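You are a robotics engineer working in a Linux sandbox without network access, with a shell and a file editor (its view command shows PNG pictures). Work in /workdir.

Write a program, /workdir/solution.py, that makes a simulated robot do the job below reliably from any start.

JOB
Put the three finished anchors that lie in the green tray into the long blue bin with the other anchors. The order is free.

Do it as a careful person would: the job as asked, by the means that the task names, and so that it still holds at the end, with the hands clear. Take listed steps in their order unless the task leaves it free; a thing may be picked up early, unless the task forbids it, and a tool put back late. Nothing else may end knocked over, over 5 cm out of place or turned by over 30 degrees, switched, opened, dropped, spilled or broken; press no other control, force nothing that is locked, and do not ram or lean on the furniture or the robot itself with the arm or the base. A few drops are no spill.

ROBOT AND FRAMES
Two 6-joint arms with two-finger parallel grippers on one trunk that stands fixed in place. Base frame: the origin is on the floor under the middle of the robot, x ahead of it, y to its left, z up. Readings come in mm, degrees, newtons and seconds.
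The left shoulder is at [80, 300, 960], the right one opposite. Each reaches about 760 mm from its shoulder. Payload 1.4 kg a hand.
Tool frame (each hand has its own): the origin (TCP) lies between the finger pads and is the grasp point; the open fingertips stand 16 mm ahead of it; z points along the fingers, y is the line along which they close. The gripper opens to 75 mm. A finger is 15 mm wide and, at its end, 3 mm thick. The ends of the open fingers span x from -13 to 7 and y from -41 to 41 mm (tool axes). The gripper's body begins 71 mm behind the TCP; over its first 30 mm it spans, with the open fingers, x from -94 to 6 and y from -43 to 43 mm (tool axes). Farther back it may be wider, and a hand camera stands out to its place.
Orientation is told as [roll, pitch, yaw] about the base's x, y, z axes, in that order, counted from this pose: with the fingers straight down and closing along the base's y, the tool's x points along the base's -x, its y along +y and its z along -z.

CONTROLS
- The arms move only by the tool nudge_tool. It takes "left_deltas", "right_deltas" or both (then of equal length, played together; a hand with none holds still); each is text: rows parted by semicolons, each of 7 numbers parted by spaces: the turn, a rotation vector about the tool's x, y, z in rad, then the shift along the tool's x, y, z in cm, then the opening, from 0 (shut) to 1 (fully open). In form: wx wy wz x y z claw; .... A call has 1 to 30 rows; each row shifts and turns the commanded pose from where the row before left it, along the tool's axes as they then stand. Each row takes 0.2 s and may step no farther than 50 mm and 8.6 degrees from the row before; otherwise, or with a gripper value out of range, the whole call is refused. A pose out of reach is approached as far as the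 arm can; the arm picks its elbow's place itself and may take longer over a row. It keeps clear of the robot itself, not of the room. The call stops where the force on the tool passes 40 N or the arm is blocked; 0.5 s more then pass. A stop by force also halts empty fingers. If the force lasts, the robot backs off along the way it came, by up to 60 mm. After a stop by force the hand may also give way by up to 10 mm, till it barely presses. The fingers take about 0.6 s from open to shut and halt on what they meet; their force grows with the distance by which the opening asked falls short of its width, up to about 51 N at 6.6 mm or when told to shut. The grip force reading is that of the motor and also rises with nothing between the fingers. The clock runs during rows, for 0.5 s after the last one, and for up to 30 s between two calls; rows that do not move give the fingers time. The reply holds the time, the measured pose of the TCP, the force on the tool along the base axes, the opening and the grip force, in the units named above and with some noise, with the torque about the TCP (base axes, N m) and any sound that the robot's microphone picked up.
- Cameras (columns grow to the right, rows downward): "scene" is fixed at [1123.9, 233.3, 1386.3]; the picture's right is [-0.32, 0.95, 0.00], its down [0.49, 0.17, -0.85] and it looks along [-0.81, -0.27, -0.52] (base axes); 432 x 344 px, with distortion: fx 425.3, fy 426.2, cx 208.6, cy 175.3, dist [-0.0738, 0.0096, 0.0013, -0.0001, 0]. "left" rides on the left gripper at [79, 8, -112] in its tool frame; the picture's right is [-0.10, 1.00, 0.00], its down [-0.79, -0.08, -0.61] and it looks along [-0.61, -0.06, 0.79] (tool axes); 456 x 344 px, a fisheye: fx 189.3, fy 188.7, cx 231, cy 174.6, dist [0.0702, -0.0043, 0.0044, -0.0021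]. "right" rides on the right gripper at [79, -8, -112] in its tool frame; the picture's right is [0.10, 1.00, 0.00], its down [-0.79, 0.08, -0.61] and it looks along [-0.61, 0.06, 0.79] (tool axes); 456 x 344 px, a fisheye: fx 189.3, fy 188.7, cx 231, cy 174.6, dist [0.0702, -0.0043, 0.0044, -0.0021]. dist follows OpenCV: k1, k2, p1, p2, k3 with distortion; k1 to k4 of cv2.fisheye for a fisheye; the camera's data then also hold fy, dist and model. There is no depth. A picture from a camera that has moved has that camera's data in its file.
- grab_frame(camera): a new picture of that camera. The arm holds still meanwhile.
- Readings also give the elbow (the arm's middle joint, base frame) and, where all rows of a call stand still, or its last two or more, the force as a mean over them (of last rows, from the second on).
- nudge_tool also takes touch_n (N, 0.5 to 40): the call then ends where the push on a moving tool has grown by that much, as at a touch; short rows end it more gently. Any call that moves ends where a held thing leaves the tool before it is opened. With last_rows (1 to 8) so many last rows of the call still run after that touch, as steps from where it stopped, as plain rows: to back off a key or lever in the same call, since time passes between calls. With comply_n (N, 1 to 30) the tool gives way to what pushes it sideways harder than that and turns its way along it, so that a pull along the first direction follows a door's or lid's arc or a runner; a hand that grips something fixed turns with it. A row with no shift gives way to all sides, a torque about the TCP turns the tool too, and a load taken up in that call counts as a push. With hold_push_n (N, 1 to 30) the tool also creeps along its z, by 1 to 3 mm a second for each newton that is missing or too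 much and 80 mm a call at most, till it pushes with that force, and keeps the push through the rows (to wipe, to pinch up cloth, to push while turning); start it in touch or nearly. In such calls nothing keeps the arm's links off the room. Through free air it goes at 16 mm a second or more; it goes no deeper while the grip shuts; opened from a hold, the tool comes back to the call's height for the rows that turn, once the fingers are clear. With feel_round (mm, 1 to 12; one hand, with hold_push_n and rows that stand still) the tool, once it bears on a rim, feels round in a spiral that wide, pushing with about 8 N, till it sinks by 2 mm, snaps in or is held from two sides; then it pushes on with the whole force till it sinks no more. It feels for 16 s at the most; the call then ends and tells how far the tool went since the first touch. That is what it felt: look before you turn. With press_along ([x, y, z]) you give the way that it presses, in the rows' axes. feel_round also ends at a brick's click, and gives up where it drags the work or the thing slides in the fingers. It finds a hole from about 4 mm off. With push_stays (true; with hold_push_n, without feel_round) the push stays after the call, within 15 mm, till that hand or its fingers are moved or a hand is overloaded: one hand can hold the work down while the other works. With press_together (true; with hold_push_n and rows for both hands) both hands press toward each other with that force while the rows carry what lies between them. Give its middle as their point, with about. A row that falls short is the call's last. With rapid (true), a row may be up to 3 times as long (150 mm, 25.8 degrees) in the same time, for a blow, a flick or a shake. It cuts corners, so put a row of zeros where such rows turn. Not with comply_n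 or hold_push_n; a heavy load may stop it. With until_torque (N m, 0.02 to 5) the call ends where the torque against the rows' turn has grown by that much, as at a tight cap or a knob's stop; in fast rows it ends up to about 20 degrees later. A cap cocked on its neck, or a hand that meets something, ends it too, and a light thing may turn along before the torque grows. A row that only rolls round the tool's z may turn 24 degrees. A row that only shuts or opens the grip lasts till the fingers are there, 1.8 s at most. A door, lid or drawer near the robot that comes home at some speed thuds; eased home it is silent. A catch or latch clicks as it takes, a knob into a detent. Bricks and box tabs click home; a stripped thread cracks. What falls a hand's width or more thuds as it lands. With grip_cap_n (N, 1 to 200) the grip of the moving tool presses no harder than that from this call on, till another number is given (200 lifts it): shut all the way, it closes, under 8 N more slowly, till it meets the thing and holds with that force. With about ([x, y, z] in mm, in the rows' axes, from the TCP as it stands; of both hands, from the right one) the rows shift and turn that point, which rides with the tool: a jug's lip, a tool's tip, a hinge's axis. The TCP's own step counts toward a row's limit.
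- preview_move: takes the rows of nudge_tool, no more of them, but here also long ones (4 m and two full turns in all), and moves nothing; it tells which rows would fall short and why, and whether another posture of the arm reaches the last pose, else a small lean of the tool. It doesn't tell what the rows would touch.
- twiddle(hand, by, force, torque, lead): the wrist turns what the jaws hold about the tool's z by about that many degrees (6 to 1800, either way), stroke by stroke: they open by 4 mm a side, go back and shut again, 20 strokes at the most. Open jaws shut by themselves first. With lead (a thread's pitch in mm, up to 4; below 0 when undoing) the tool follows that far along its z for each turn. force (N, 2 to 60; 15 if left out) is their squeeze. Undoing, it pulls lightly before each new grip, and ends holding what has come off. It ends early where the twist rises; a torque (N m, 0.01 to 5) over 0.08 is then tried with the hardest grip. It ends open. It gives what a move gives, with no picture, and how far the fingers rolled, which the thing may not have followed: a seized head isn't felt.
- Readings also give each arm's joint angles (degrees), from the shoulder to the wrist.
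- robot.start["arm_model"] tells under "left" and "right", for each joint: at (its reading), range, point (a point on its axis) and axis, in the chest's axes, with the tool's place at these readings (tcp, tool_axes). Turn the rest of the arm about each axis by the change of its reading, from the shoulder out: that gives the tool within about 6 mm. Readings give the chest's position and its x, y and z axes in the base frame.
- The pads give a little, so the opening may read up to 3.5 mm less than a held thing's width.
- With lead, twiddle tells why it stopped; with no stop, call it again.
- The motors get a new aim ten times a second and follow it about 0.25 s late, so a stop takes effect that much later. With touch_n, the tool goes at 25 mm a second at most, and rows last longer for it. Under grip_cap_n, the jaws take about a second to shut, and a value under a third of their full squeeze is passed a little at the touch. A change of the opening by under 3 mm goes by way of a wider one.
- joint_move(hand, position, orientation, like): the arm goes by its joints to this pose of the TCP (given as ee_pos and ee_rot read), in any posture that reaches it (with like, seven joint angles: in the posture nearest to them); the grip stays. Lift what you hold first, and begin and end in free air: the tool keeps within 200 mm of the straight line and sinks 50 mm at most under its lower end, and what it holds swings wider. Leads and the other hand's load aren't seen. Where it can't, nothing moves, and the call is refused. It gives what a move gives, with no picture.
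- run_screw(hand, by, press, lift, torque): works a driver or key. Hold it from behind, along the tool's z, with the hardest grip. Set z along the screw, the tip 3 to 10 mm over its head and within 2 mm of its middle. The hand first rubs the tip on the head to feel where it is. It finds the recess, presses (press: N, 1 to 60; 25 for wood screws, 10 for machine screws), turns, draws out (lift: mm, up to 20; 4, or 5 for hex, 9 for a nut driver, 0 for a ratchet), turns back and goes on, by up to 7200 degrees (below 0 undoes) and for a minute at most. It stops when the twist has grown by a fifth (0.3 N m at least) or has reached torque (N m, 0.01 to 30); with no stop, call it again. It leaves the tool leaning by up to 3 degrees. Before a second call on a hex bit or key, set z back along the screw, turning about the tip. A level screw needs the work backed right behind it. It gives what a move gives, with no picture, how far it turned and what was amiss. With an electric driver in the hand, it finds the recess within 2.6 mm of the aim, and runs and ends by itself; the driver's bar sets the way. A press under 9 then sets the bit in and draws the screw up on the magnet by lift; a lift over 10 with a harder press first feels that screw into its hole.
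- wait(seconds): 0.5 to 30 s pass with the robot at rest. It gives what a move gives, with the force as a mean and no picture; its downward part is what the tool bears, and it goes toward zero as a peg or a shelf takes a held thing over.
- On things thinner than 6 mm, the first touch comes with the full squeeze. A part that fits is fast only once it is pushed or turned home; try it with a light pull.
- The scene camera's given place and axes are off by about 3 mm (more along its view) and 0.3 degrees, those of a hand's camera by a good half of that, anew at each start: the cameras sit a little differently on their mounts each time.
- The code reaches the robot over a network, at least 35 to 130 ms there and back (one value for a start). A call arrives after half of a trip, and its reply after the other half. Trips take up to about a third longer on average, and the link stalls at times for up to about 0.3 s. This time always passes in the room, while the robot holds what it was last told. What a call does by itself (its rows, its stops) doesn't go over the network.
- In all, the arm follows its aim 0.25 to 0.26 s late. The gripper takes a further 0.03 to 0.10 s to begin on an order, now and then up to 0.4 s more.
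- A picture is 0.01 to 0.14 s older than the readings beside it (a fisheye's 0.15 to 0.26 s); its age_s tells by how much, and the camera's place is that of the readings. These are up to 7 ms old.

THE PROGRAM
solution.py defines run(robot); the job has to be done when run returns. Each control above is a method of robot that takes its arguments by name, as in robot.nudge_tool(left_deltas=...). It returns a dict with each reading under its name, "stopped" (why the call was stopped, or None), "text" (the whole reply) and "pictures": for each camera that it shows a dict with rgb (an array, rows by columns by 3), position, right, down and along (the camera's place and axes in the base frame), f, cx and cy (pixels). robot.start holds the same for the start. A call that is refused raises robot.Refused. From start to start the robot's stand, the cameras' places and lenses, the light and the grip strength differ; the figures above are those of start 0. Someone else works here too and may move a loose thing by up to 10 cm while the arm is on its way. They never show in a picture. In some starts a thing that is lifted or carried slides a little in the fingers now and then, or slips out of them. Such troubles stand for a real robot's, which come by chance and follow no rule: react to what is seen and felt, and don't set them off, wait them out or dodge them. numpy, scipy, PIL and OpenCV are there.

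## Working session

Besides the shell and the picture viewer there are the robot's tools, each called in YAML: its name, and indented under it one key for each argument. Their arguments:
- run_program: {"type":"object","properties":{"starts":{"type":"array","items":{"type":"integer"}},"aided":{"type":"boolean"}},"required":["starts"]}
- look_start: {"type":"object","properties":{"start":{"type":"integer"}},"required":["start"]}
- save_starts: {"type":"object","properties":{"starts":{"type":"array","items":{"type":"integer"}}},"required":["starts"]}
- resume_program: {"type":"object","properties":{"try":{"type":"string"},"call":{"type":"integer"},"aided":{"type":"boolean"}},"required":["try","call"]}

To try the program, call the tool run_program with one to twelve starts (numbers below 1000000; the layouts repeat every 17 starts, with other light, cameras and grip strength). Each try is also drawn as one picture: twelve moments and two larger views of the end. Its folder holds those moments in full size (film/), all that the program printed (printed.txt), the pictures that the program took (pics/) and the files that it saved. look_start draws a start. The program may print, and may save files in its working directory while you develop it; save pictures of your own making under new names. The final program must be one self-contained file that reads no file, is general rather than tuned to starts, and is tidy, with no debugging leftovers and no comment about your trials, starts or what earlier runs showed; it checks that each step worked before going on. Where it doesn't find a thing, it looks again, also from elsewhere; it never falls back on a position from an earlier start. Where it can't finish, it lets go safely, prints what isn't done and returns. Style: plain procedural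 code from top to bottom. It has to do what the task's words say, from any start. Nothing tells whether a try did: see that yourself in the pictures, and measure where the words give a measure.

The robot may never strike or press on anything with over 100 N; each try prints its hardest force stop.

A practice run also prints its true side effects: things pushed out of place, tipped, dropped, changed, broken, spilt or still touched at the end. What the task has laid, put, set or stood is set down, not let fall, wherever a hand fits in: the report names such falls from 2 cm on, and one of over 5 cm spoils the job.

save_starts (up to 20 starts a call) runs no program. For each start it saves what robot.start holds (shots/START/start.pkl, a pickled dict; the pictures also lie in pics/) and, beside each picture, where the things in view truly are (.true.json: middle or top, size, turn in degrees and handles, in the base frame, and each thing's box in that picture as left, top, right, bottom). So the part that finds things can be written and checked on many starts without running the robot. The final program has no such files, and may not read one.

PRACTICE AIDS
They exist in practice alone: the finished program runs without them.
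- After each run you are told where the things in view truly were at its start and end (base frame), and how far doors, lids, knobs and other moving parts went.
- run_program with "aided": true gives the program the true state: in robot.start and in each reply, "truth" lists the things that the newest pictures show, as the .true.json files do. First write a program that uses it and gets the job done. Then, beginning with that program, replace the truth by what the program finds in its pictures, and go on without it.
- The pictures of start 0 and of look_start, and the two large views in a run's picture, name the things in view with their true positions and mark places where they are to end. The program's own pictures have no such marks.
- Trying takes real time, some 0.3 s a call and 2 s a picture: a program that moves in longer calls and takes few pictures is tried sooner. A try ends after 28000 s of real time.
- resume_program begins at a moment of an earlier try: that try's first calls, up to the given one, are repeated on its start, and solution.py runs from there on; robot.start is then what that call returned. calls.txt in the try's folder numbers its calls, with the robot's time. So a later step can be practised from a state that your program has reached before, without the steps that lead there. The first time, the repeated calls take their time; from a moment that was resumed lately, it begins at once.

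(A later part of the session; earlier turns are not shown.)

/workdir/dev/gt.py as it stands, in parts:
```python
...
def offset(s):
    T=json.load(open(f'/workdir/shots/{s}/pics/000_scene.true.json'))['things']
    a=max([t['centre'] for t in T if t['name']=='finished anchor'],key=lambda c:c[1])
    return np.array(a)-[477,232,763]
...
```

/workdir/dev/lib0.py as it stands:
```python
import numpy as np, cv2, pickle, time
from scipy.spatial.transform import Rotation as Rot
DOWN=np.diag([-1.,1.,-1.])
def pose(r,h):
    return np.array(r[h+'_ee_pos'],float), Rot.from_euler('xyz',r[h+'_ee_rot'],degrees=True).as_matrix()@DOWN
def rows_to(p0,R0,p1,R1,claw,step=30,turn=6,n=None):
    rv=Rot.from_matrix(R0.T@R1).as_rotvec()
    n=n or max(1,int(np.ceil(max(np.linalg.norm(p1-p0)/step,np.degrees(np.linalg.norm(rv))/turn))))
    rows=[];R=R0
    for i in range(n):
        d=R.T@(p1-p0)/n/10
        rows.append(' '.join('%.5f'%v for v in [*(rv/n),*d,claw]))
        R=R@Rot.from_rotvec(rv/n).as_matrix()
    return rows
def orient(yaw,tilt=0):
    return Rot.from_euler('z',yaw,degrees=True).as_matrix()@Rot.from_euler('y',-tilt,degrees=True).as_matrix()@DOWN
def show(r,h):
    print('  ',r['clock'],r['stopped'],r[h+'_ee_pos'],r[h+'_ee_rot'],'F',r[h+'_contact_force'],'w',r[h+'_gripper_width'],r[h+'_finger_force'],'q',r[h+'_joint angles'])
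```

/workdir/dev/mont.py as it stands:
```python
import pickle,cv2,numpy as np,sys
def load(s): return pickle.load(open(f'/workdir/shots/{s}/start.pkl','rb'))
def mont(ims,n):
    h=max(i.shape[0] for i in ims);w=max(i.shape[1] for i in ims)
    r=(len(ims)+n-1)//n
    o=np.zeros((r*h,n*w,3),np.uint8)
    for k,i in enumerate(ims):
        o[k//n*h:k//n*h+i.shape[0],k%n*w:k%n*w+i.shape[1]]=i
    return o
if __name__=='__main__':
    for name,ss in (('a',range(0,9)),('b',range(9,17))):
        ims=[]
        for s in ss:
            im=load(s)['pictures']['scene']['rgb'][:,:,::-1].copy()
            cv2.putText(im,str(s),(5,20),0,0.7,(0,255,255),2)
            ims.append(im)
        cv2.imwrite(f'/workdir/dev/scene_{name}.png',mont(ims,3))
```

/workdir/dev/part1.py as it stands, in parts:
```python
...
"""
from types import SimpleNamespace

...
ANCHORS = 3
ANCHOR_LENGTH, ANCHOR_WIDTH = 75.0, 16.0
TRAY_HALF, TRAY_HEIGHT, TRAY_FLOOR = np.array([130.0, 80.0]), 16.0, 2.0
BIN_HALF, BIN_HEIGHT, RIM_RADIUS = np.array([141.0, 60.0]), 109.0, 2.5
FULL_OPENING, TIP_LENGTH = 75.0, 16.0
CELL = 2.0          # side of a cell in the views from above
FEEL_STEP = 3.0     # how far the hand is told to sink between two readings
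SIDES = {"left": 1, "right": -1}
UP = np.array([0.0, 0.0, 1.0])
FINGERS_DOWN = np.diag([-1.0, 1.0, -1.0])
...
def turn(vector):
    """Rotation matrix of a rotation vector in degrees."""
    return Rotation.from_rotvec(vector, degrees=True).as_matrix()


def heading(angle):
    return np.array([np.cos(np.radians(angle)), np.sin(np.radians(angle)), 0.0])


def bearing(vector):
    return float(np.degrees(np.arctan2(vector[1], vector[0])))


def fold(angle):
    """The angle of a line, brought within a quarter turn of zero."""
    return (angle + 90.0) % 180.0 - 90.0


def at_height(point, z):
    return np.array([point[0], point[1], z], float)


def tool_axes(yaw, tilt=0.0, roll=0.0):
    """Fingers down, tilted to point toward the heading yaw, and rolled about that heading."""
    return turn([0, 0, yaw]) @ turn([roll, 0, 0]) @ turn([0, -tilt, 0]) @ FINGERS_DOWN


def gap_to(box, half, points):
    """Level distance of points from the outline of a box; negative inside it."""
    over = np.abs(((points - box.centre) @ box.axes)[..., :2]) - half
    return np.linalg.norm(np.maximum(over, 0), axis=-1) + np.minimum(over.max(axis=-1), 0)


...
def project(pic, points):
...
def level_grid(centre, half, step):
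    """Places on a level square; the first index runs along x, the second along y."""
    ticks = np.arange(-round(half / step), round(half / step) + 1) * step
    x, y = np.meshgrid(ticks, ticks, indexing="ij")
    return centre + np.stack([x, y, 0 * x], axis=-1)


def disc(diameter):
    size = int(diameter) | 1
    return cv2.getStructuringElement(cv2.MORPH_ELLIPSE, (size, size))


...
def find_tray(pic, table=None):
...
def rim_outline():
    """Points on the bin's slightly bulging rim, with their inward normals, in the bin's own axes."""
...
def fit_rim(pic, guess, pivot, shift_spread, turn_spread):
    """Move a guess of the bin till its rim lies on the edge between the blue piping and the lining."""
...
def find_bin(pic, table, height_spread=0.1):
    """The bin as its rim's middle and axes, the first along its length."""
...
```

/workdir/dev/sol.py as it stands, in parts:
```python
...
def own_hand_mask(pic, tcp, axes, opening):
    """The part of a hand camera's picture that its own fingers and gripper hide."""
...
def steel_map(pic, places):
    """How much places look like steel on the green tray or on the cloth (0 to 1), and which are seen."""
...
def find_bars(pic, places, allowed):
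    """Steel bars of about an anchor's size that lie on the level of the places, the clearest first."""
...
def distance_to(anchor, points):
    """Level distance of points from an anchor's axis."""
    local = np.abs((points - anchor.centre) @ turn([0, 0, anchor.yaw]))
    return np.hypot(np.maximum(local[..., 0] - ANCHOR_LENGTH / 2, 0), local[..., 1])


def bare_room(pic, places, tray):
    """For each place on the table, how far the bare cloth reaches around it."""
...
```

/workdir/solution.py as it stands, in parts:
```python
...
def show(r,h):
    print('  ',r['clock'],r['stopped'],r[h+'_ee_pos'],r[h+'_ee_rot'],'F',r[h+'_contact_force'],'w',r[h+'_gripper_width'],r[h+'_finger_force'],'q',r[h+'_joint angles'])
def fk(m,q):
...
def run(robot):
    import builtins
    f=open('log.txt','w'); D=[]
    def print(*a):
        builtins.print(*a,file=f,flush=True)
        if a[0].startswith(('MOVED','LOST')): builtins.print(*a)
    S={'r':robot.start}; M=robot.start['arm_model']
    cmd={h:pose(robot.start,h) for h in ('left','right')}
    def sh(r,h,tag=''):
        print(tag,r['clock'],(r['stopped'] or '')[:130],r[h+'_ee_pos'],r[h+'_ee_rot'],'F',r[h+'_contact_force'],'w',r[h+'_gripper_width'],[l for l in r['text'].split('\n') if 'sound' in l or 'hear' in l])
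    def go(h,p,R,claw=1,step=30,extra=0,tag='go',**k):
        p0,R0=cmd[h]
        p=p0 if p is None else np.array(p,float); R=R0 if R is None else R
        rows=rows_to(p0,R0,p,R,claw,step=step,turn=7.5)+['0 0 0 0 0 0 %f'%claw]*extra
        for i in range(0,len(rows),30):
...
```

View /workdir/dev/v.png

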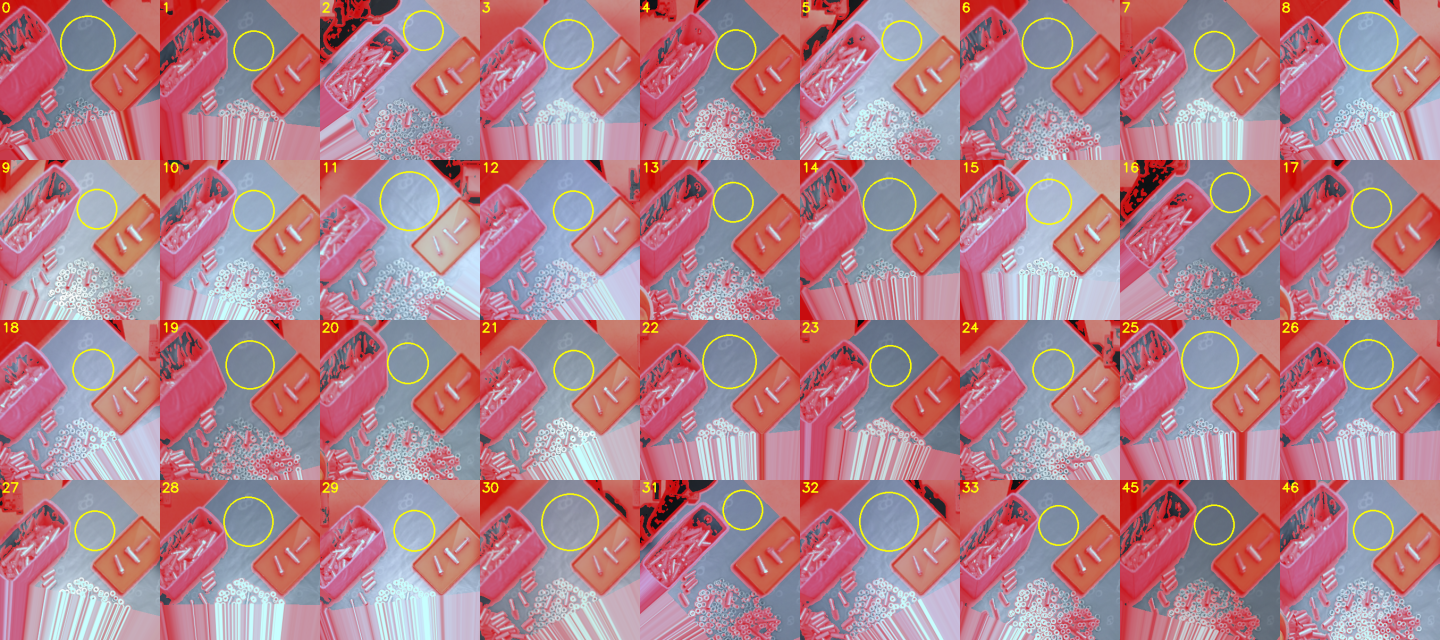

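```bash
cd /workdir/dev && cat > part3.py <<'EOF'


# ---------------------------------------------------------------- choosing a posture

def arm_pose(model, joints):
    """Place and axes of the tool in the chest's frame, and their slopes by the joints."""
    spin, shift, lines = np.eye(3), np.zeros(3), []
    for axis, point, change in zip(np.array(model["axis"]), np.array(model["point"]), joints - model["at"]):
        lines.append((spin @ axis, spin @ point + shift))
        step = cv2.Rodrigues(axis * np.radians(change))[0]
        spin, shift = spin @ step, shift + spin @ (point - step @ point)
    tcp = spin @ model["tcp"] + shift
    axes, points = np.array(lines).transpose(1, 0, 2)
    return tcp, spin @ np.transpose(model["tool_axes"]), np.vstack([np.cross(axes, tcp - points).T, 200 * axes.T])


def reaches(job, hand, position, angles):
    """Whether the arm gets to a pose with its elbow bent and its joints clear of their limits."""
    model = job.robot.start["arm_model"][hand]
    chest = np.array(job.reading["chest axes"])
    goal, goal_axes = chest @ (position - job.reading["chest position"]), chest @ tool_axes(*angles)
    joints = np.array(model["at"], float)
    for _ in range(40):
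        tcp, axes, slopes = arm_pose(model, joints)
        error = np.r_[goal - tcp, 200 * Rotation.from_matrix(goal_axes @ axes.T).as_rotvec()]
        if np.linalg.norm(error) < 0.5:
            low, high = np.transpose(model["range"])
            return bool(np.all((np.minimum(joints - low, high - joints) > JOINT_MARGINS) | (low == high)))
        step = np.degrees(slopes.T @ np.linalg.solve(slopes @ slopes.T + 100 * np.eye(6), error))
        joints += step * min(1.0, 15 / np.abs(step).max())
    return False


def hand_points():
    """Points all over the fingers, the gripper's body and the camera, in the tool's axes."""
    boxes = [((-13, 7), (-26, 26), (-30, 16)), ((-30, 10), (-32, 32), (-71, -30)), ((-94, 6), (-43, 43), (-101, -71)),
             ((-94, 20), (-55, 55), (-150, -101)), ((20, 100), (-30, 30), (-140, -98))]
    grids = [np.meshgrid(*[np.linspace(low, high, 2 + (high - low) // 12) for low, high in box]) for box in boxes]
    return np.vstack([np.stack(grid, axis=-1).reshape(-1, 3) for grid in grids])


def clears_bin(job, position, angles):
    """Whether the hand can come straight down to a pose without touching the bin's walls."""
    points = position + hand_points() @ tool_axes(*angles).T
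    low = points[points[:, 2] < job.bin.centre[2] + 8]
    return bool(np.all(np.abs(gap_to(job.bin, BIN_HALF, low)) > 10))


def grasp_posture(job, hand, anchor):
    """The easiest yaw, tilt and roll for gripping an anchor, and how awkward they are."""
    present = angles_of(pose(job, hand)[1])[0]
    options = []
    for yaw, skew, tilt, roll in product((anchor.yaw, anchor.yaw - np.copysign(180, anchor.yaw)), (0, -20, 20),
                                         (10, 0, 20, 30, 40), (0, -10, 10, -20, 20, -30, 30)):
        awkwardness = abs(tilt - 10) + 1.6 * abs(roll) + 1.2 * abs(skew)
        options.append((awkwardness + 0.05 * abs(yaw - present), awkwardness, (yaw + skew, tilt, roll)))
    grasp = at_height(anchor.centre, job.level[hand] + TIP_LENGTH)
    for _, awkwardness, angles in sorted(options):
        if clears_bin(job, grasp, angles) and all(reaches(job, hand, grasp + rise * UP, angles) for rise in (0, 80)):
            return angles, awkwardness
    return None, np.inf


# ---------------------------------------------------------------- moving and sensing

def pose(job, hand):
    axes = Rotation.from_euler("xyz", job.reading[hand + "_ee_rot"], degrees=True).as_matrix() @ FINGERS_DOWN
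    return np.array(job.reading[hand + "_ee_pos"], float), axes


def angles_of(axes):
    yaw, roll, pitch = Rotation.from_matrix(axes @ FINGERS_DOWN).as_euler("ZXY", degrees=True)
    return np.array([yaw, -pitch, roll])


def play(job, hand, steps, **options):
    """Run steps (turn and shift in the tool's axes); False if the robot stopped short."""
    claw = job.opening[hand] / FULL_OPENING
    rows = [" ".join(f"{value:.5f}" for value in (*spin, *shift / 10, claw)) for spin, shift in steps]
    for first in range(0, len(rows), 30):
        job.reading = job.robot.nudge_tool(**{hand + "_deltas": ";".join(rows[first:first + 30])}, **options)
        if job.reading["stopped"]:
            return False
    return True


def shift_by(job, hand, shift, angles=None, stride=30.0):
    """Move the hand along a straight line while it turns to the given yaw, tilt and roll."""
    start = angles_of(pose(job, hand)[1])
    change = np.zeros(3) if angles is None else np.array(angles) - start
    count = int(max(np.linalg.norm(shift) / stride, np.abs(change).sum() / 7.5)) + 1
    frames = [tool_axes(*(start + change * i / count)) for i in range(count + 1)]
    return play(job, hand, [(Rotation.from_matrix(before.T @ after).as_rotvec(), shift @ before / count)
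                            for before, after in zip(frames, frames[1:])])


def move_to(job, hand, position, angles=None, tolerance=12.0):
    """Move to a place, and make up for what the soft joints fall short by."""
    for _ in range(3):
        if not shift_by(job, hand, position - pose(job, hand)[0], angles):
            return False
        if np.linalg.norm(position - pose(job, hand)[0]) < tolerance:
            break
    return True


def rise_to(job, hand, z):
    position = pose(job, hand)[0]
    return position[2] > z - 8 or move_to(job, hand, at_height(position, z), tolerance=9)


def travel(job, hand, position, angles):
    """Go up, across above the bin's rim and down again."""
    z = job.table + BIN_HEIGHT + 52
    return (rise_to(job, hand, z) and move_to(job, hand, at_height(position, max(z, position[2])), angles)
            and (position[2] >= z or move_to(job, hand, position)))


def park(job, hand):
    """Take the hand out to its side, where it hides nothing."""
    position = job.reading["chest position"] + np.array([310.0, 410.0 * SIDES[hand], -20.0])
    if job.table is not None:
        rise_to(job, hand, job.table + BIN_HEIGHT + 52)
    move_to(job, hand, position, (0, 5, 0), tolerance=30)


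def set_opening(job, hand, opening, **options):
    job.opening[hand] = opening
    play(job, hand, [(np.zeros(3), np.zeros(3))], **options)


def holds(job, hand):
    return job.opening[hand] == 0 and job.reading[hand + "_gripper_width"] > 6


def feel_down(job, hand, lowest):
    """Sink in small steps till the hand no longer follows, then take the push off. False if it met nothing."""
    heights = [pose(job, hand)[0][2]]
    while heights[-1] > lowest:
        if not shift_by(job, hand, -FEEL_STEP * UP):
            return False
        heights.append(pose(job, hand)[0][2])
        lags = FEEL_STEP + np.diff(heights)
        if len(lags) > 3 and (lags[-3:].sum() > 6.5 or lags[2:].sum() > 16):
            return shift_by(job, hand, (min(lags[2:].sum(), 18) + 4) * UP)
    return False


def look(job, camera):
    pic = dict(job.robot.grab_frame(camera=camera)["pictures"][camera])
    if camera in SIDES:
        pic["hidden"] = own_hand_mask(pic, *pose(job, camera), job.reading[camera + "_gripper_width"])
    return pic
EOF
cat > part4.py <<'EOF'


# ---------------------------------------------------------------- surveying the table

def look_around(job, hand, target):
    """A picture of the table around a place, taken by a hand from well above it."""
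    shoulder = job.reading["chest position"] + np.array(job.robot.start["arm_model"][hand]["point"][1])
    way = at_height(target - shoulder, 0)
    position = shoulder + heading(bearing(way)) * np.clip(np.linalg.norm(way) - 60, 330, 470) + 30 * UP
    angles = (bearing(way), 15, 0)
    if job.table is None:
        move_to(job, hand, position, angles)
    else:
        travel(job, hand, position, angles)
    return look(job, hand)


def find_workplace(job):
    """Find the table's height, the tray and the bin; the hands look for what the scene camera misses."""
    pics = [job.first_view]
    for hand, y in ((None, 0), ("left", 200), ("right", -200), ("left", 0), ("right", 0)):
        if hand is not None:
            pics.append(look_around(job, hand, np.array([520.0, y, 0.0])))
            park(job, hand)
        for pic in pics:
            if job.tray is None:
                job.tray = find_tray(pic)
                job.table = job.tray and job.tray.centre[2] - 0.7 * TRAY_HEIGHT
        for pic in pics:
            job.bin = job.bin or (job.tray and find_bin(pic, job.table, height_spread=15))
        if job.bin is not None:
            job.table += 0.7 * (job.bin.centre[2] - BIN_HEIGHT - job.table)
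            job.level = dict.fromkeys(SIDES, job.table)
            return True
    return False


def table_places(job, centre, half):
    return level_grid(at_height(centre, job.table + ANCHOR_RISE), half, CELL)


def loose_anchors(job, pic, places, with_table):
    """Anchors in the tray and, if asked, those that have turned up on the table since the start."""
    allowed = gap_to(job.tray, TRAY_HALF, places) < 0
    if with_table:
        old_steel = cv2.dilate(np.uint8(steel_map(job.first_view, places)[0] > 0.5), disc(14 / CELL))
        allowed |= (old_steel == 0) & (gap_to(job.bin, BIN_HALF, places) > 4)
    return [bar for bar in find_bars(pic, places, allowed)
            if bar.score > 0.56 and 67 < bar.length < 98 and misses_at(job, bar) < 4]


def misses_at(job, anchor):
    return sum(np.linalg.norm((point - anchor.centre)[:2]) < 22 for point in job.misses)


def survey(job):
    """The anchors that are still to be put away, as far as they can be found."""
    job.view = look(job, "scene")
    job.tray = find_tray(job.view, job.table) or job.tray
    job.bin = find_bin(job.view, job.table) or job.bin
    anchors = loose_anchors(job, job.view, table_places(job, job.tray.centre, 190), False)
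    if job.stowed + len(anchors) < ANCHORS:
        anchors = loose_anchors(job, job.view, table_places(job, (job.tray.centre + job.bin.centre) / 2, 380), True)
    if anchors or job.stowed >= ANCHORS:
        return anchors
    for target in job.last_places[::-1][:3] + [job.tray.centre, (job.tray.centre + job.bin.centre) / 2, job.bin.centre]:
        hand = "left" if target[1] > 80 else "right"
        anchors = loose_anchors(job, look_around(job, hand, target), table_places(job, target, 230), True)
        park(job, hand)
        if anchors:
            break
    return anchors


def finger_room(anchor, anchors):
    """How far the other anchors are from the places where the fingers come down."""
    tips = anchor.centre + np.outer([-1, 1], heading(anchor.yaw + 90)) * OPENINGS[0] / 2
    return min([distance_to(other, tips).min() for other in anchors if other is not anchor] + [40])


def passing_place(job):
    """A bare place on the table, and a direction there, that suit both hands."""
    places = level_grid(at_height((job.tray.centre + job.bin.centre) / 2, job.table), 300, CELL)
    room = np.minimum(bare_room(job.view, places, job.tray), gap_to(job.bin, BIN_HALF, places) - 50)
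    between_hands = job.reading["chest position"] + np.array([410.0, 0.0, 0.0])
    merit = np.minimum(room, 70) - 0.25 * np.linalg.norm((places - between_hands)[..., :2], axis=-1)
    merit[room < 35] = -np.inf
    while merit.max() > -np.inf:
        centre = places[np.unravel_index(np.argmax(merit), merit.shape)]
        for yaw in (0, 20, -20, 40, -40):
            spot = SimpleNamespace(centre=centre, yaw=yaw)
            if all(grasp_posture(job, hand, spot)[1] <= 10 for hand in SIDES):
                return spot
        merit[np.linalg.norm(places - centre, axis=-1) < 35] = -np.inf
    return None


# ---------------------------------------------------------------- picking and laying

def sight(job, hand, expected, radius):
    """The anchor that the hand's camera sees near an expected one, or None."""
    centre = at_height(expected.centre, job.level[hand] + ANCHOR_RISE)
    places = level_grid(centre, radius + 70, CELL)
    bars = find_bars(look(job, hand), places, np.linalg.norm(places - centre, axis=-1) < radius)
    bars = [bar for bar in bars if 52 < bar.length < 105]
    return min(bars, default=None,
               key=lambda bar: np.linalg.norm(bar.centre - centre) + 0.3 * abs(fold(bar.yaw - expected.yaw)))


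def offset_from_hand(job, hand, anchor):
    """How far the anchor's middle lies from the grasp point, along and across the anchor."""
    return np.abs((anchor.centre - pose(job, hand)[0]) @ turn([0, 0, anchor.yaw]))[:2]


def straddle(job, hand, anchor):
    """Bring the open fingers down on both sides of an anchor, steering by the hand's camera."""
    angles = grasp_posture(job, hand, anchor)[0]
    if angles is None or not travel(job, hand, at_height(anchor.centre, job.level[hand] + 100), angles):
        return False
    anchor = sight(job, hand, anchor, 55)
    angles = anchor and grasp_posture(job, hand, anchor)[0]
    if angles is None or not move_to(job, hand, at_height(anchor.centre, job.level[hand] + 70), angles):
        return False
    for _ in range(4):
        if not move_to(job, hand, at_height(anchor.centre, job.level[hand] + 50), tolerance=4):
            return False
        anchor = sight(job, hand, anchor, 30)
        if anchor is None:
            return False
        if np.all(offset_from_hand(job, hand, anchor) < (8, 4)):
            break
    if not (shift_by(job, hand, -8 * UP) and feel_down(job, hand, job.level[hand] - 25)):
        return False
    if abs(angles[2]) > 5:
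        set_opening(job, hand, 24)
        feel_down(job, hand, job.level[hand] - 25)
    job.level[hand] = pose(job, hand)[0][2] - TIP_LENGTH - 2
    anchor = sight(job, hand, anchor, 30)
    return anchor is not None and bool(np.all(offset_from_hand(job, hand, anchor) < (18, 16)))


def pick(job, hand, anchor):
    """Grip an anchor and lift it a little; True if it stays in the fingers."""
    job.last_places.append(anchor.centre)
    job.opening[hand] = OPENINGS[misses_at(job, anchor) % len(OPENINGS)]
    if straddle(job, hand, anchor):
        set_opening(job, hand, 0, grip_cap_n=200)
        if holds(job, hand) and job.reading[hand + "_gripper_width"] < 24:
            rise_to(job, hand, pose(job, hand)[0][2] + 42)
            if holds(job, hand):
                return True
        set_opening(job, hand, OPENINGS[0])
    job.misses.append(anchor.centre)
    return False


def lay_on_table(job, hand, spot):
    """Carry the held anchor low to a bare place and lay it down. Gives the anchor as it is seen to lie."""
    position, axes = pose(job, hand)
    _, tilt, roll = angles_of(axes)
    angles = (spot.yaw, tilt, roll)
    over = at_height(spot.centre, position[2])
    if all(clears_bin(job, point, angles) for point in np.linspace(position, over, 8)):
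        move_to(job, hand, over, angles, tolerance=20)
    else:
        travel(job, hand, at_height(over, job.level[hand] + 60), angles)
    if holds(job, hand):
        shift_by(job, hand, min(job.level[hand] + 34 - pose(job, hand)[0][2], 0) * UP)
        feel_down(job, hand, job.level[hand] - 25)
    carried = holds(job, hand)
    place = pose(job, hand)[0]
    job.last_places.append(place)
    set_opening(job, hand, OPENINGS[0])
    rise_to(job, hand, job.level[hand] + 90)
    return sight(job, hand, SimpleNamespace(centre=place, yaw=spot.yaw), 60) if carried else None


def bin_posture(job, tilt):
    """A place along the bin's middle line, and the yaw, tilt and roll with which the right hand fits in there."""
    line = job.bin.axes[:, 0] * np.sign(job.bin.axes[0, 0])
    for lean in sorted((0, 10, 20, 30), key=lambda lean: abs(lean - tilt)):
        for along in np.roll(BIN_PLACES, -job.stowed):
            top, angles = job.bin.centre + along * line, (bearing(line), lean, 0)
            if clears_bin(job, top - 55 * UP, angles) and all(
                    reaches(job, "right", top + rise * UP, angles) for rise in (-60, 50)):
                return top, angles
    return None, None


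def hover_over_bin(job):
    """Bring the held anchor over its place in the bin, steering by the rim. Gives the rim's height, or None."""
    top, angles = bin_posture(job, angles_of(pose(job, "right")[1])[1])
    if top is None or not travel(job, "right", top + 52 * UP, angles):
        return None
    wanted = (top - job.bin.centre) @ job.bin.axes
    rim = job.bin
    for _ in range(3):
        tcp = pose(job, "right")[0]
        rim = fit_rim(look(job, "right"), rim, tcp, [15, 15, 8], [4, 4, 4])
        if rim is None:
            return None
        error = wanted - (tcp - rim.centre) @ rim.axes
        rim_height = tcp[2] + error[2]
        if not move_to(job, "right", tcp + job.bin.axes @ error + 34 * UP, tolerance=6):
            return None
        if np.linalg.norm(error[:2]) < 15:
            return rim_height
    return None


def lay_in_bin(job):
    """Set the anchor in the right hand down on the heap in the bin."""
    rim_height = hover_over_bin(job)
    if rim_height is None and holds(job, "right"):
        job.bin = find_bin(look(job, "scene"), job.table) or job.bin
        rim_height = hover_over_bin(job)
    if rim_height is not None and holds(job, "right"):
        shift_by(job, "right", (rim_height - pose(job, "right")[0][2]) * UP)
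        feel_down(job, "right", rim_height - 75)
    position = pose(job, "right")[0]
    job.last_places.append(position)
    inside = gap_to(job.bin, BIN_HALF, position) < -20
    if not holds(job, "right"):
        job.slipped_in += inside
    elif inside and rim_height is not None and position[2] < rim_height:
        set_opening(job, "right", 28)
        rise_to(job, "right", rim_height + 50)
        job.stowed += 1


def put_away(job, anchor):
    """Take one anchor to the bin, by way of the table if the right hand can't well reach it."""
    awkwardness = {hand: grasp_posture(job, hand, anchor)[1] for hand in SIDES}
    if awkwardness["right"] > max(10, awkwardness["left"]):
        spot = passing_place(job)
        if spot is None:
            job.misses.append(anchor.centre)
        anchor = lay_on_table(job, "left", spot) if spot is not None and pick(job, "left", anchor) else None
        park(job, "left")
    if anchor is not None:
        if pick(job, "right", anchor):
            lay_in_bin(job)
        if holds(job, "right"):
            lay_on_table(job, "right", anchor)
        park(job, "right")


def run(robot):
    job = SimpleNamespace(robot=robot, reading=robot.start, opening=dict.fromkeys(SIDES, OPENINGS[0]),
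                          table=None, level=None, tray=None, bin=None, first_view=None, view=None,
                          stowed=0, slipped_in=0, misses=[], last_places=[])
    for hand in SIDES:
        park(job, hand)
    job.first_view = look(job, "scene")
    if not find_workplace(job):
        print("Not done: the tray and the bin were not both found, so no anchor was moved.")
        return
    anchors = survey(job)
    for _ in range(5 * ANCHORS):
        if not anchors:
            break
        put_away(job, max(anchors, key=lambda a: finger_room(a, anchors) + 10 * a.score - 15 * misses_at(job, a)))
        anchors = survey(job)
    missing = ANCHORS - job.stowed - job.slipped_in
    if anchors or missing > 0:
        print(f"Not done: {max(missing, len(anchors))} of the {ANCHORS} anchors did not get into the bin.")
    else:
        print(f"Done: {job.stowed} anchors set down in the bin, {ANCHORS - job.stowed} slipped into it.")
EOF
python - <<'EOF'
s=open('part1.py').read()
s=s.replace("from types import SimpleNamespace","from itertools import product\nfrom types import SimpleNamespace")
s=s.replace("ANCHOR_LENGTH, ANCHOR_WIDTH = 75.0, 16.0","ANCHOR_LENGTH, ANCHOR_WIDTH, ANCHOR_RISE = 75.0, 16.0, 11.0")
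s=s.replace("TRAY_HALF, TRAY_HEIGHT, TRAY_FLOOR = np.array([130.0, 80.0]), 16.0, 2.0","TRAY_HALF, TRAY_HEIGHT = np.array([130.0, 80.0]), 16.0")
s=s.replace('SIDES = {','''OPENINGS = (44.0, 32.0, 58.0)
BIN_PLACES = (-55.0, -15.0, 20.0)
JOINT_MARGINS = np.array([5, 5, 0, 25, 5, 5, 6])
SIDES = {''')
open('part1.py','w').write(s)
EOF
cat > devwrap.py <<'EOF'


# ======================= development wrapper =======================
_run = run
def run(robot):
    import pickle, functools
    f = open('log.txt', 'w'); G = globals(); D = []; last = {'r': robot.start, 'T': robot.start.get('truth')}
    np.set_printoptions(suppress=True, precision=1, linewidth=220)
    def L(*a): print(*a, file=f, flush=True)
    def fmt(x):
        if isinstance(x, SimpleNamespace):
            if hasattr(x, 'robot'): return ''
            if hasattr(x, 'axes'): return f'box{x.centre} yaw {bearing(x.axes[:,0]):.0f} lean {np.degrees(np.arccos(min(1,x.axes[2,2]))):.1f}'
            return f'<{x.centre} y{x.yaw:.0f} l{getattr(x,"length",0):.0f} s{getattr(x,"score",0):.2f}>'
        if isinstance(x, dict): return 'pic'
        if isinstance(x, (list, tuple)): return '[' + ' '.join(fmt(i) for i in x) + ']'
        if isinstance(x, np.ndarray) and x.size > 6: return 'arr'
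        if isinstance(x, float): return f'{x:.1f}'
        return str(x)
    class P:
        start = robot.start; Refused = robot.Refused
        def nudge_tool(self, **k):
            r = robot.nudge_tool(**k); h = 'left' if 'left_deltas' in k else 'right'; last['r'] = r
            snd = [l for l in r['text'].split('\n') if 'sound' in l.lower() or 'heard' in l.lower()]
            L('      .', h[0], r['clock'], r[h + '_ee_pos'], r[h + '_ee_rot'], 'F', r[h + '_contact_force'], 'w', r[h + '_gripper_width'], ('STOP ' + r['stopped']) if r['stopped'] else '', snd or '')
            return r
        def grab_frame(self, camera):
            r = robot.grab_frame(camera=camera); rd = {k: v for k, v in last['r'].items() if k not in ('pictures', 'text', 'truth', 'arm_model')}
            D.append((camera, r['pictures'][camera], r.get('truth'), rd))
            if r.get('truth') is not None:
                L('    pic', len(D) - 1, camera, 'truth', [(t['centre'], t.get('tilt')) for t in r['truth'] if t['name'] == 'finished anchor' and 'centre' in t][:5])
            else: L('    pic', len(D) - 1, camera)
            return r
    def wrap(name):
        g = G[name]
        def w(*a, **k):
            if name in ('pick', 'lay_on_table', 'lay_in_bin', 'survey'): L('==', name, *[fmt(x) for x in a])
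            o = g(*a, **k); L('  >', name, *[fmt(x) for x in a if not isinstance(x, np.ndarray)][:3], '->', fmt(o)); return o
        G[name] = w
    for n in ('find_tray', 'find_bin', 'fit_rim', 'find_bars', 'survey', 'grasp_posture', 'bin_posture', 'passing_place', 'feel_down', 'pick', 'lay_on_table', 'lay_in_bin', 'hover_over_bin', 'offset_from_hand'):
        wrap(n)
    try:
        if 'HOOK' in G: HOOK(G, L)
        _run(P())
    finally:
        pickle.dump(D, open('D.pkl', 'wb'))
EOF
cat > build.sh <<'EOF'
#!/bin/bash
cd /workdir/dev
cat part[0-9].py > sol.py
if [ "$1" = dev ]; then cat sol.py devwrap.py $2 > ../solution.py; fi
if [ "$1" = final ]; then cp sol.py ../solution.py; fi
EOF
cp ../solution.py proto_left.py; ./build.sh dev; python -m pyflakes sol.py; python -c "import sol"
```

```text
python3.13: No module named pyflakes
```

run_program:
  starts: [0,1,2]
  aided: true

```text
start 0: the program ran to its end; ended at 982 s after 935 calls; force stops 0; side effects: finished anchor was let fall 3 cm into its place; picture: runs/008_start0/film.png
truly, at the start (base frame, mm): finished anchor middle [477.0, 232.0, 763.0], turned -134.0 degrees; finished anchor middle [517.0, 191.0, 763.0], turned 45.0 degrees; finished anchor middle [554.0, 143.0, 763.0], turned 98.0 degrees; finished anchor middle [479.0, -193.0, 791.0], turned 95.0 degrees; finished anchor middle [518.0, -210.0, 793.0], turned 6.0 degrees; finished anchor middle [433.0, -151.0, 781.0], turned 136.0 degrees; finished anchor middle [553.0, -263.0, 798.0], turned -146.0 degrees; finished anchor middle [528.0, -192.0, 806.0], turned -134.0 degrees; finished anchor middle [452.0, -138.0, 791.0], turned 1.0 degrees; finished anchor middle [563.0, -234.0, 809.0], turned 52.0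 degrees; blue fabric bin middle [539.0, -191.0, 806.0], turned -135.0 degrees; finished anchor middle [564.0, -231.0, 788.0], turned -133.0 degrees; green checking tray middle [516.0, 191.0, 758.0], turned -135.0 degrees; finished anchor middle [514.0, -144.0, 806.0], turned 52.0 degrees; finished anchor middle [606.0, -288.0, 786.0], turned 115.0 degrees; finished anchor middle [489.0, -106.0, 805.0], turned 72.0 degrees
truly, at the end (base frame, mm): finished anchor middle [348.0, -33.0, 759.0], turned 90.0 degrees; finished anchor middle [431.0, 24.0, 759.0], turned -72.0 degrees; finished anchor middle [479.0, -193.0, 790.0], turned 100.0 degrees; finished anchor middle [553.0, -264.0, 798.0], turned -146.0 degrees; finished anchor middle [433.0, -151.0, 781.0], turned 135.0 degrees; finished anchor middle [518.0, -210.0, 793.0], turned 6.0 degrees; finished anchor middle [528.0, -192.0, 806.0], turned -135.0 degrees; finished anchor middle [563.0, -234.0, 808.0], turned 53.0 degrees; finished anchor middle [451.0, -139.0, 790.0], turned -1.0 degrees; finished anchor middle [564.0, -231.0, 788.0], turned -133.0 degrees; blue fabric bin middle [539.0, -191.0, 806.0], turned -135.0 degrees; finished anchor middle [606.0, -288.0, 786.0], turned 115.0 degrees; green checking tray middle [517.0, 193.0, 758.0], turned -135.0 degrees; finished anchor middle [570.0, -214.0, 792.0], turned 92.0 degrees; finished anchor middle [597.0, -237.0, 795.0], turned 120.0 degrees; finished anchor middle [491.0, -104.0, 806.0], turned 72.0 degrees
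Not done: 2 of the 3 anchors did not get into the bin.

start 1: the program ran to its end; ended at 946 s after 910 calls; force stops 0; side effects: none; picture: runs/008_start1/film.png
truly, at the start (base frame, mm): finished anchor middle [442.0, 197.0, 763.0], turned -134.0 degrees; finished anchor middle [481.0, 156.0, 763.0], turned 45.0 degrees; finished anchor middle [519.0, 108.0, 763.0], turned 98.0 degrees; finished anchor middle [444.0, -228.0, 791.0], turned 95.0 degrees; finished anchor middle [482.0, -245.0, 793.0], turned 6.0 degrees; finished anchor middle [441.0, -230.0, 773.0], turned -120.0 degrees; finished anchor middle [493.0, -228.0, 806.0], turned -134.0 degrees; finished anchor middle [458.0, -201.0, 798.0], turned 166.0 degrees; finished anchor middle [398.0, -186.0, 781.0], turned 136.0 degrees; finished anchor middle [518.0, -299.0, 798.0], turned -146.0 degrees; finished anchor middle [492.0, -236.0, 784.0], turned -164.0 degrees; finished anchor middle [417.0, -174.0, 791.0], turned 1.0 degrees; finished anchor middle [528.0, -269.0, 809.0], turned 52.0 degrees; blue fabric bin middle [503.0, -226.0, 806.0], turned -135.0 degrees; finished anchor middle [478.0, -179.0, 806.0], turned 52.0 degrees; finished anchor middle [528.0, -266.0, 788.0], turned -133.0 degrees
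truly, at the end (base frame, mm): finished anchor middle [462.0, -202.0, 812.0], turned 114.0 degrees; finished anchor middle [403.0, 18.0, 759.0], turned -76.0 degrees; finished anchor middle [503.0, -219.0, 815.0], turned -155.0 degrees; finished anchor middle [443.0, -230.0, 791.0], turned 149.0 degrees; finished anchor middle [518.0, -299.0, 798.0], turned -145.0 degrees; finished anchor middle [441.0, -230.0, 773.0], turned -120.0 degrees; finished anchor middle [481.0, -244.0, 793.0], turned 2.0 degrees; finished anchor middle [398.0, -186.0, 781.0], turned 135.0 degrees; finished anchor middle [492.0, -227.0, 805.0], turned -137.0 degrees; finished anchor middle [457.0, -201.0, 796.0], turned 169.0 degrees; finished anchor middle [528.0, -270.0, 808.0], turned 53.0 degrees; finished anchor middle [542.0, -301.0, 789.0], turned -2.0 degrees; finished anchor middle [416.0, -174.0, 790.0], turned 1.0 degrees; finished anchor middle [492.0, -235.0, 784.0], turned -166.0 degrees; finished anchor middle [528.0, -266.0, 788.0], turned -133.0 degrees; blue fabric bin middle [503.0, -226.0, 806.0], turned -135.0 degrees
Not done: 1 of the 3 anchors did not get into the bin.

start 2: the program ran to its end; ended at 304 s after 295 calls; force stops 0; side effects: none; picture: runs/008_start2/film.png
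truly, at the start (base frame, mm): finished anchor middle [513.0, 197.0, 763.0], turned -134.0 degrees; blue fabric bin top [574.0, -226.0, 754.0], turned -135.0 degrees; finished anchor middle [552.0, 156.0, 763.0], turned 45.0 degrees; finished anchor middle [590.0, 108.0, 763.0], turned 98.0 degrees; finished anchor middle [515.0, -228.0, 791.0], turned 95.0 degrees; finished anchor middle [469.0, -186.0, 781.0], turned 136.0 degrees; finished anchor middle [512.0, -230.0, 773.0], turned -120.0 degrees; finished anchor middle [487.0, -174.0, 791.0], turned 1.0 degrees; finished anchor middle [529.0, -201.0, 798.0], turned 166.0 degrees; finished anchor middle [553.0, -245.0, 793.0], turned 6.0 degrees; finished anchor middle [490.0, -184.0, 763.0], turned -131.0 degrees; finished anchor middle [563.0, -228.0, 806.0], turned -134.0 degrees; finished anchor middle [551.0, -246.0, 763.0], turned -122.0 degrees; finished anchor middle [549.0, -232.0, 774.0], turned -51.0 degrees; finished anchor middle [500.0, -157.0, 784.0], turned 60.0 degrees; finished anchor middle [563.0, -236.0, 784.0], turned -164.0 degrees
truly, at the end (base frame, mm): finished anchor middle [516.0, -182.0, 798.0], turned -24.0 degrees; blue fabric bin top [574.0, -226.0, 754.0], turned -135.0 degrees; finished anchor middle [518.0, -190.0, 815.0], turned -162.0 degrees; finished anchor middle [526.0, -201.0, 808.0], turned 113.0 degrees; finished anchor middle [514.0, -229.0, 791.0], turned 123.0 degrees; finished anchor middle [468.0, -186.0, 781.0], turned 130.0 degrees; finished anchor middle [512.0, -230.0, 773.0], turned -120.0 degrees; finished anchor middle [488.0, -175.0, 789.0], turned -8.0 degrees; finished anchor middle [553.0, -244.0, 793.0], turned 4.0 degrees; finished anchor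 middle [589.0, -299.0, 798.0], turned -146.0 degrees; finished anchor middle [532.0, -201.0, 793.0], turned 164.0 degrees; finished anchor middle [490.0, -184.0, 763.0], turned -131.0 degrees; finished anchor middle [564.0, -228.0, 806.0], turned -134.0 degrees; finished anchor middle [552.0, -246.0, 763.0], turned -122.0 degrees; finished anchor middle [549.0, -232.0, 774.0], turned -53.0 degrees; finished anchor middle [585.0, -293.0, 763.0], turned -123.0 degrees
Done: 3 anchors set down in the bin, 0 slipped into it.
```

```bash
cd /workdir/runs && grep -v '^      \.' 008_start0/log.txt | grep -v 'pic ' | cut -c1-200 | head -70; grep STOP 008_start*/log.txt | cut -c1-250 | head
```

```text
== survey 
  > survey  -> [<[548.6 142.  760.9] y21 l75 s0.98> <[472.9 233.3 760.9] y-38 l80 s0.89> <[512.4 189.5 760.9] y39 l80 s0.91>]
  > grasp_posture  left <[472.9 233.3 760.9] y-38 l80 s0.89> -> [[-37.8 10 0] 0.0]
  > grasp_posture  right <[472.9 233.3 760.9] y-38 l80 s0.89> -> [None inf]
  > grasp_posture  left <[387.   27.1 749.9] y0 l0 s0.00> -> [[0 10 0] 0.0]
  > grasp_posture  right <[387.   27.1 749.9] y0 l0 s0.00> -> [[0 10 0] 0.0]
  > passing_place  -> <[387.   27.1 749.9] y0 l0 s0.00>
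== pick  left <[472.9 233.3 760.9] y-38 l80 s0.89>
  > grasp_posture  left <[472.9 233.3 760.9] y-38 l80 s0.89> -> [[-37.8 10 0] 0.0]
  > grasp_posture  left <[483.5 221.  760.9] y-45 l81 s0.98> -> [[-45.5 10 0] 0.0]
  > offset_from_hand  left <[482.1 223.5 760.9] y-46 l79 s0.97> -> [2.8 0.8]
  > feel_down  left 724.9 -> True
  > offset_from_hand  left <[479.5 227.4 764. ] y-46 l76 s0.96> -> [10.8  0.2]
  > pick  left <[472.9 233.3 760.9] y-38 l80 s0.89> -> True
== lay_on_table  left <[387.   27.1 749.9] y0 l0 s0.00>
  > feel_down  left 728.0 -> True
  > lay_on_table  left <[387.   27.1 749.9] y0 l0 s0.00> -> <[377.9  18.6 764. ] y-1 l76 s0.97>
== pick  right <[377.9  18.6 764. ] y-1 l76 s0.97>
  > grasp_posture  right <[377.9  18.6 764. ] y-1 l76 s0.97> -> [[-1.4 10 0] 0.0]
  > grasp_posture  right <[379.9  34.  760.9] y-4 l76 s0.96> -> [[-4.0 10 0] 0.0]
  > offset_from_hand  right <[379.4  35.1 760.9] y-2 l76 s0.93> -> [0.  0.1]
  > feel_down  right 724.9 -> True
  > offset_from_hand  right <[376.9  33.7 762.5] y-2 l73 s0.90> -> [4.9 4.6]
  > pick  right <[377.9  18.6 764. ] y-1 l76 s0.97> -> True
== lay_in_bin 
  > bin_posture  9.0 -> [[ 500.2 -150.2  858.9] [-45.6 10 0]]
  > hover_over_bin  -> 855.9
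  > feel_down  right 780.9 -> True
  > lay_in_bin  -> None
== survey 
  > survey  -> [<[549.8 142.8 760.9] y20 l77 s0.98> <[513.5 190.6 760.9] y39 l81 s0.90>]
  > grasp_posture  left <[549.8 142.8 760.9] y20 l77 s0.98> -> [[20.0 10 0] 0.0]
  > grasp_posture  right <[549.8 142.8 760.9] y20 l77 s0.98> -> [[20.0 40 20] 62.0]
  > grasp_posture  left <[385.3  25.4 749.9] y0 l0 s0.00> -> [[0 10 0] 0.0]
  > grasp_posture  right <[385.3  25.4 749.9] y0 l0 s0.00> -> [[0 10 0] 0.0]
  > passing_place  -> <[385.3  25.4 749.9] y0 l0 s0.00>
== pick  left <[549.8 142.8 760.9] y20 l77 s0.98>
  > grasp_posture  left <[549.8 142.8 760.9] y20 l77 s0.98> -> [[20.0 10 0] 0.0]
  > grasp_posture  left <[571.  136.3 764. ] y19 l81 s0.95> -> [[19.1 20 0] 10.0]
  > offset_from_hand  left <[559.8 141.2 764. ] y19 l76 s0.97> -> [9.4 8.9]
  > offset_from_hand  left <[561.9 142.4 764. ] y18 l77 s0.96> -> [2.9 0.1]
  > feel_down  left 728.0 -> True
  > offset_from_hand  left <[560.1 143.4 766.7] y19 l74 s0.96> -> [4.2 6.5]
  > pick  left <[549.8 142.8 760.9] y20 l77 s0.98> -> True
== lay_on_table  left <[385.3  25.4 749.9] y0 l0 s0.00>
  > feel_down  left 730.7 -> True
  > lay_on_table  left <[385.3  25.4 749.9] y0 l0 s0.00> -> <[379.6  24.7 766.7] y-8 l77 s0.97>
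== pick  right <[379.6  24.7 766.7] y-8 l77 s0.97>
  > grasp_posture  right <[379.6  24.7 766.7] y-8 l77 s0.97> -> [[-8.3 10 0] 0.0]
  > grasp_posture  right <[383.1  38.6 762.5] y-10 l78 s0.97> -> [[-10.0 10 0] 0.0]
  > offset_from_hand  right <[381.4  39.3 762.5] y-9 l78 s0.92> -> [3.2 0.8]
  > feel_down  right 726.5 -> True
  > offset_from_hand  right <[380.3  38.5 762.7] y-9 l77 s0.92> -> [3.8 0.9]
  > pick  right <[379.6  24.7 766.7] y-8 l77 s0.97> -> True
== lay_in_bin 
  > bin_posture  9.4 -> [[ 528.1 -178.9  858.9] [-45.6 10 0]]
  > hover_over_bin  -> None
  > bin_posture  10.3 -> [[ 528.7 -178.6  858.9] [-45.6 10 0]]
  > hover_over_bin  -> None
  > lay_in_bin  -> None
== lay_on_table  right <[379.6  24.7 766.7] y-8 l77 s0.97>
  > feel_down  right 726.7 -> True
  > lay_on_table  right <[379.6  24.7 766.7] y-8 l77 s0.97> -> <[378.9  29.  762.7] y-10 l76 s0.94>
== survey 
  > survey  -> [<[383.8  25.6 760.9] y-7 l75 s0.94> <[512.2 192.8 760.9] y38 l81 s0.93>]
  > grasp_posture  left <[383.8  25.6 760.9] y-7 l75 s0.94> -> [[-7.5 10 0] 0.0]
  > grasp_posture  right <[383.8  25.6 760.9] y-7 l75 s0.94> -> [[-7.5 10 0] 0.0]
== pick  right <[383.8  25.6 760.9] y-7 l75 s0.94>
  > grasp_posture  right <[383.8  25.6 760.9] y-7 l75 s0.94> -> [[-7.5 10 0] 0.0]
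  > grasp_posture  right <[380.7  29.  762.7] y-10 l76 s0.97> -> [[-9.6 10 0] 0.0]
```

```bash
cd /workdir/dev && grep -h -B1 'fit_rim' ../runs/008_start[012]/log.txt | grep -A1 'pic .* right' | grep -v '^--' | cut -c1-130 | sed 's/truth.*//' | paste - - | head -24; cat > t11.py <<'EOF'
import pickle,cv2,numpy as np, sol as S,sys,gt
from types import SimpleNamespace as N
from mont import mont
from lib0 import pose
ims=[]
for s in (0,1,2):
    D=pickle.load(open(f'../runs/008_start{s}/D.pkl','rb')); n=0
    b=N(centre=np.array([539,-191,859.])+gt.offset(s),axes=S.turn([0,0,-45]))
    for k,(c,p,T,r) in enumerate(D):
        if c!='right': continue
        P,R=pose(r,c)
        if S.gap_to(b,S.BIN_HALF,P)>0 or P[2]>930: continue
        n+=1
        if n>3: break
        p['hidden']=S.own_hand_mask(p,P,R,r['right_gripper_width'])
        f=S.fit_rim(p,b,P,[15,15,8],[4,4,4]); im=p['rgb'][:,:,::-1].copy()
        for bb,col in ((b,(0,0,255)),(f,(0,255,255))):
            if bb is None: continue
            u,v=S.project(p,bb.centre+S.rim_outline()[0]@bb.axes.T)
            for x,y in zip(u,v): cv2.circle(im,(int(x),int(y)),1,col,-1)
        cv2.putText(im,f'{s} {k}',(3,15),0,.5,(0,255,255),1); ims.append(im)
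cv2.imwrite('v.png',mont(ims,3))
EOF
python t11.py
```

```text
    pic 9 right 	  > fit_rim pic box[ 538.7 -189.5  858.9] yaw -46 lean 0.0 [15 15 8] -> box[ 538.  -195.2  854.7] yaw -48 lean 1.4
    pic 19 right 	  > fit_rim pic box[ 538.6 -189.6  858.9] yaw -46 lean 0.0 [15 15 8] -> None
    pic 21 right 	  > fit_rim pic box[ 539.1 -189.3  858.9] yaw -46 lean 0.0 [15 15 8] -> None
    pic 27 right 	  > fit_rim pic box[ 538.7 -189.6  858.9] yaw -46 lean 0.0 [15 15 8] -> None
    pic 29 right 	  > fit_rim pic box[ 538.9 -189.4  858.9] yaw -46 lean 0.0 [15 15 8] -> None
    pic 35 right 	  > fit_rim pic box[ 538.8 -189.5  858.9] yaw -46 lean 0.0 [15 15 8] -> None
    pic 37 right 	  > fit_rim pic box[ 539.  -189.2  858.9] yaw -46 lean 0.0 [15 15 8] -> None
    pic 43 right 	  > fit_rim pic box[ 538.7 -189.6  858.9] yaw -46 lean 0.0 [15 15 8] -> None
    pic 45 right 	  > fit_rim pic box[ 539.2 -189.2  858.9] yaw -46 lean 0.0 [15 15 8] -> None
    pic 51 right 	  > fit_rim pic box[ 538.8 -189.5  858.9] yaw -46 lean 0.0 [15 15 8] -> None
    pic 53 right 	  > fit_rim pic box[ 539.1 -189.3  858.9] yaw -46 lean 0.0 [15 15 8] -> None
    pic 59 right 	  > fit_rim pic box[ 538.7 -189.6  858.9] yaw -46 lean 0.0 [15 15 8] -> None
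    pic 61 right 	  > fit_rim pic box[ 539.  -189.2  858.9] yaw -46 lean 0.0 [15 15 8] -> None
    pic 67 right 	  > fit_rim pic box[ 538.8 -189.6  858.9] yaw -46 lean 0.0 [15 15 8] -> None
    pic 69 right 	  > fit_rim pic box[ 539.2 -189.3  858.9] yaw -46 lean 0.0 [15 15 8] -> None
    pic 75 right 	  > fit_rim pic box[ 538.8 -189.6  858.9] yaw -46 lean 0.0 [15 15 8] -> None
    pic 77 right 	  > fit_rim pic box[ 539.  -189.2  858.9] yaw -46 lean 0.0 [15 15 8] -> None
    pic 83 right 	  > fit_rim pic box[ 538.8 -189.5  858.9] yaw -46 lean 0.0 [15 15 8] -> None
    pic 85 right 	  > fit_rim pic box[ 539.1 -189.3  858.9] yaw -46 lean 0.0 [15 15 8] -> None
    pic 91 right 	  > fit_rim pic box[ 538.7 -189.6  858.9] yaw -46 lean 0.0 [15 15 8] -> None
    pic 93 right 	  > fit_rim pic box[ 539.1 -189.3  858.9] yaw -46 lean 0.0 [15 15 8] -> None
    pic 103 right 	  > fit_rim pic box[ 538.7 -189.6  858.9] yaw -46 lean 0.0 [15 15 8] -> None
    pic 105 right 	  > fit_rim pic box[ 539.1 -189.3  858.9] yaw -46 lean 0.0 [15 15 8] -> None
    pic 111 right 	  > fit_rim pic box[ 538.7 -189.6  858.9] yaw -46 lean 0.0 [15 15 8] -> None
```

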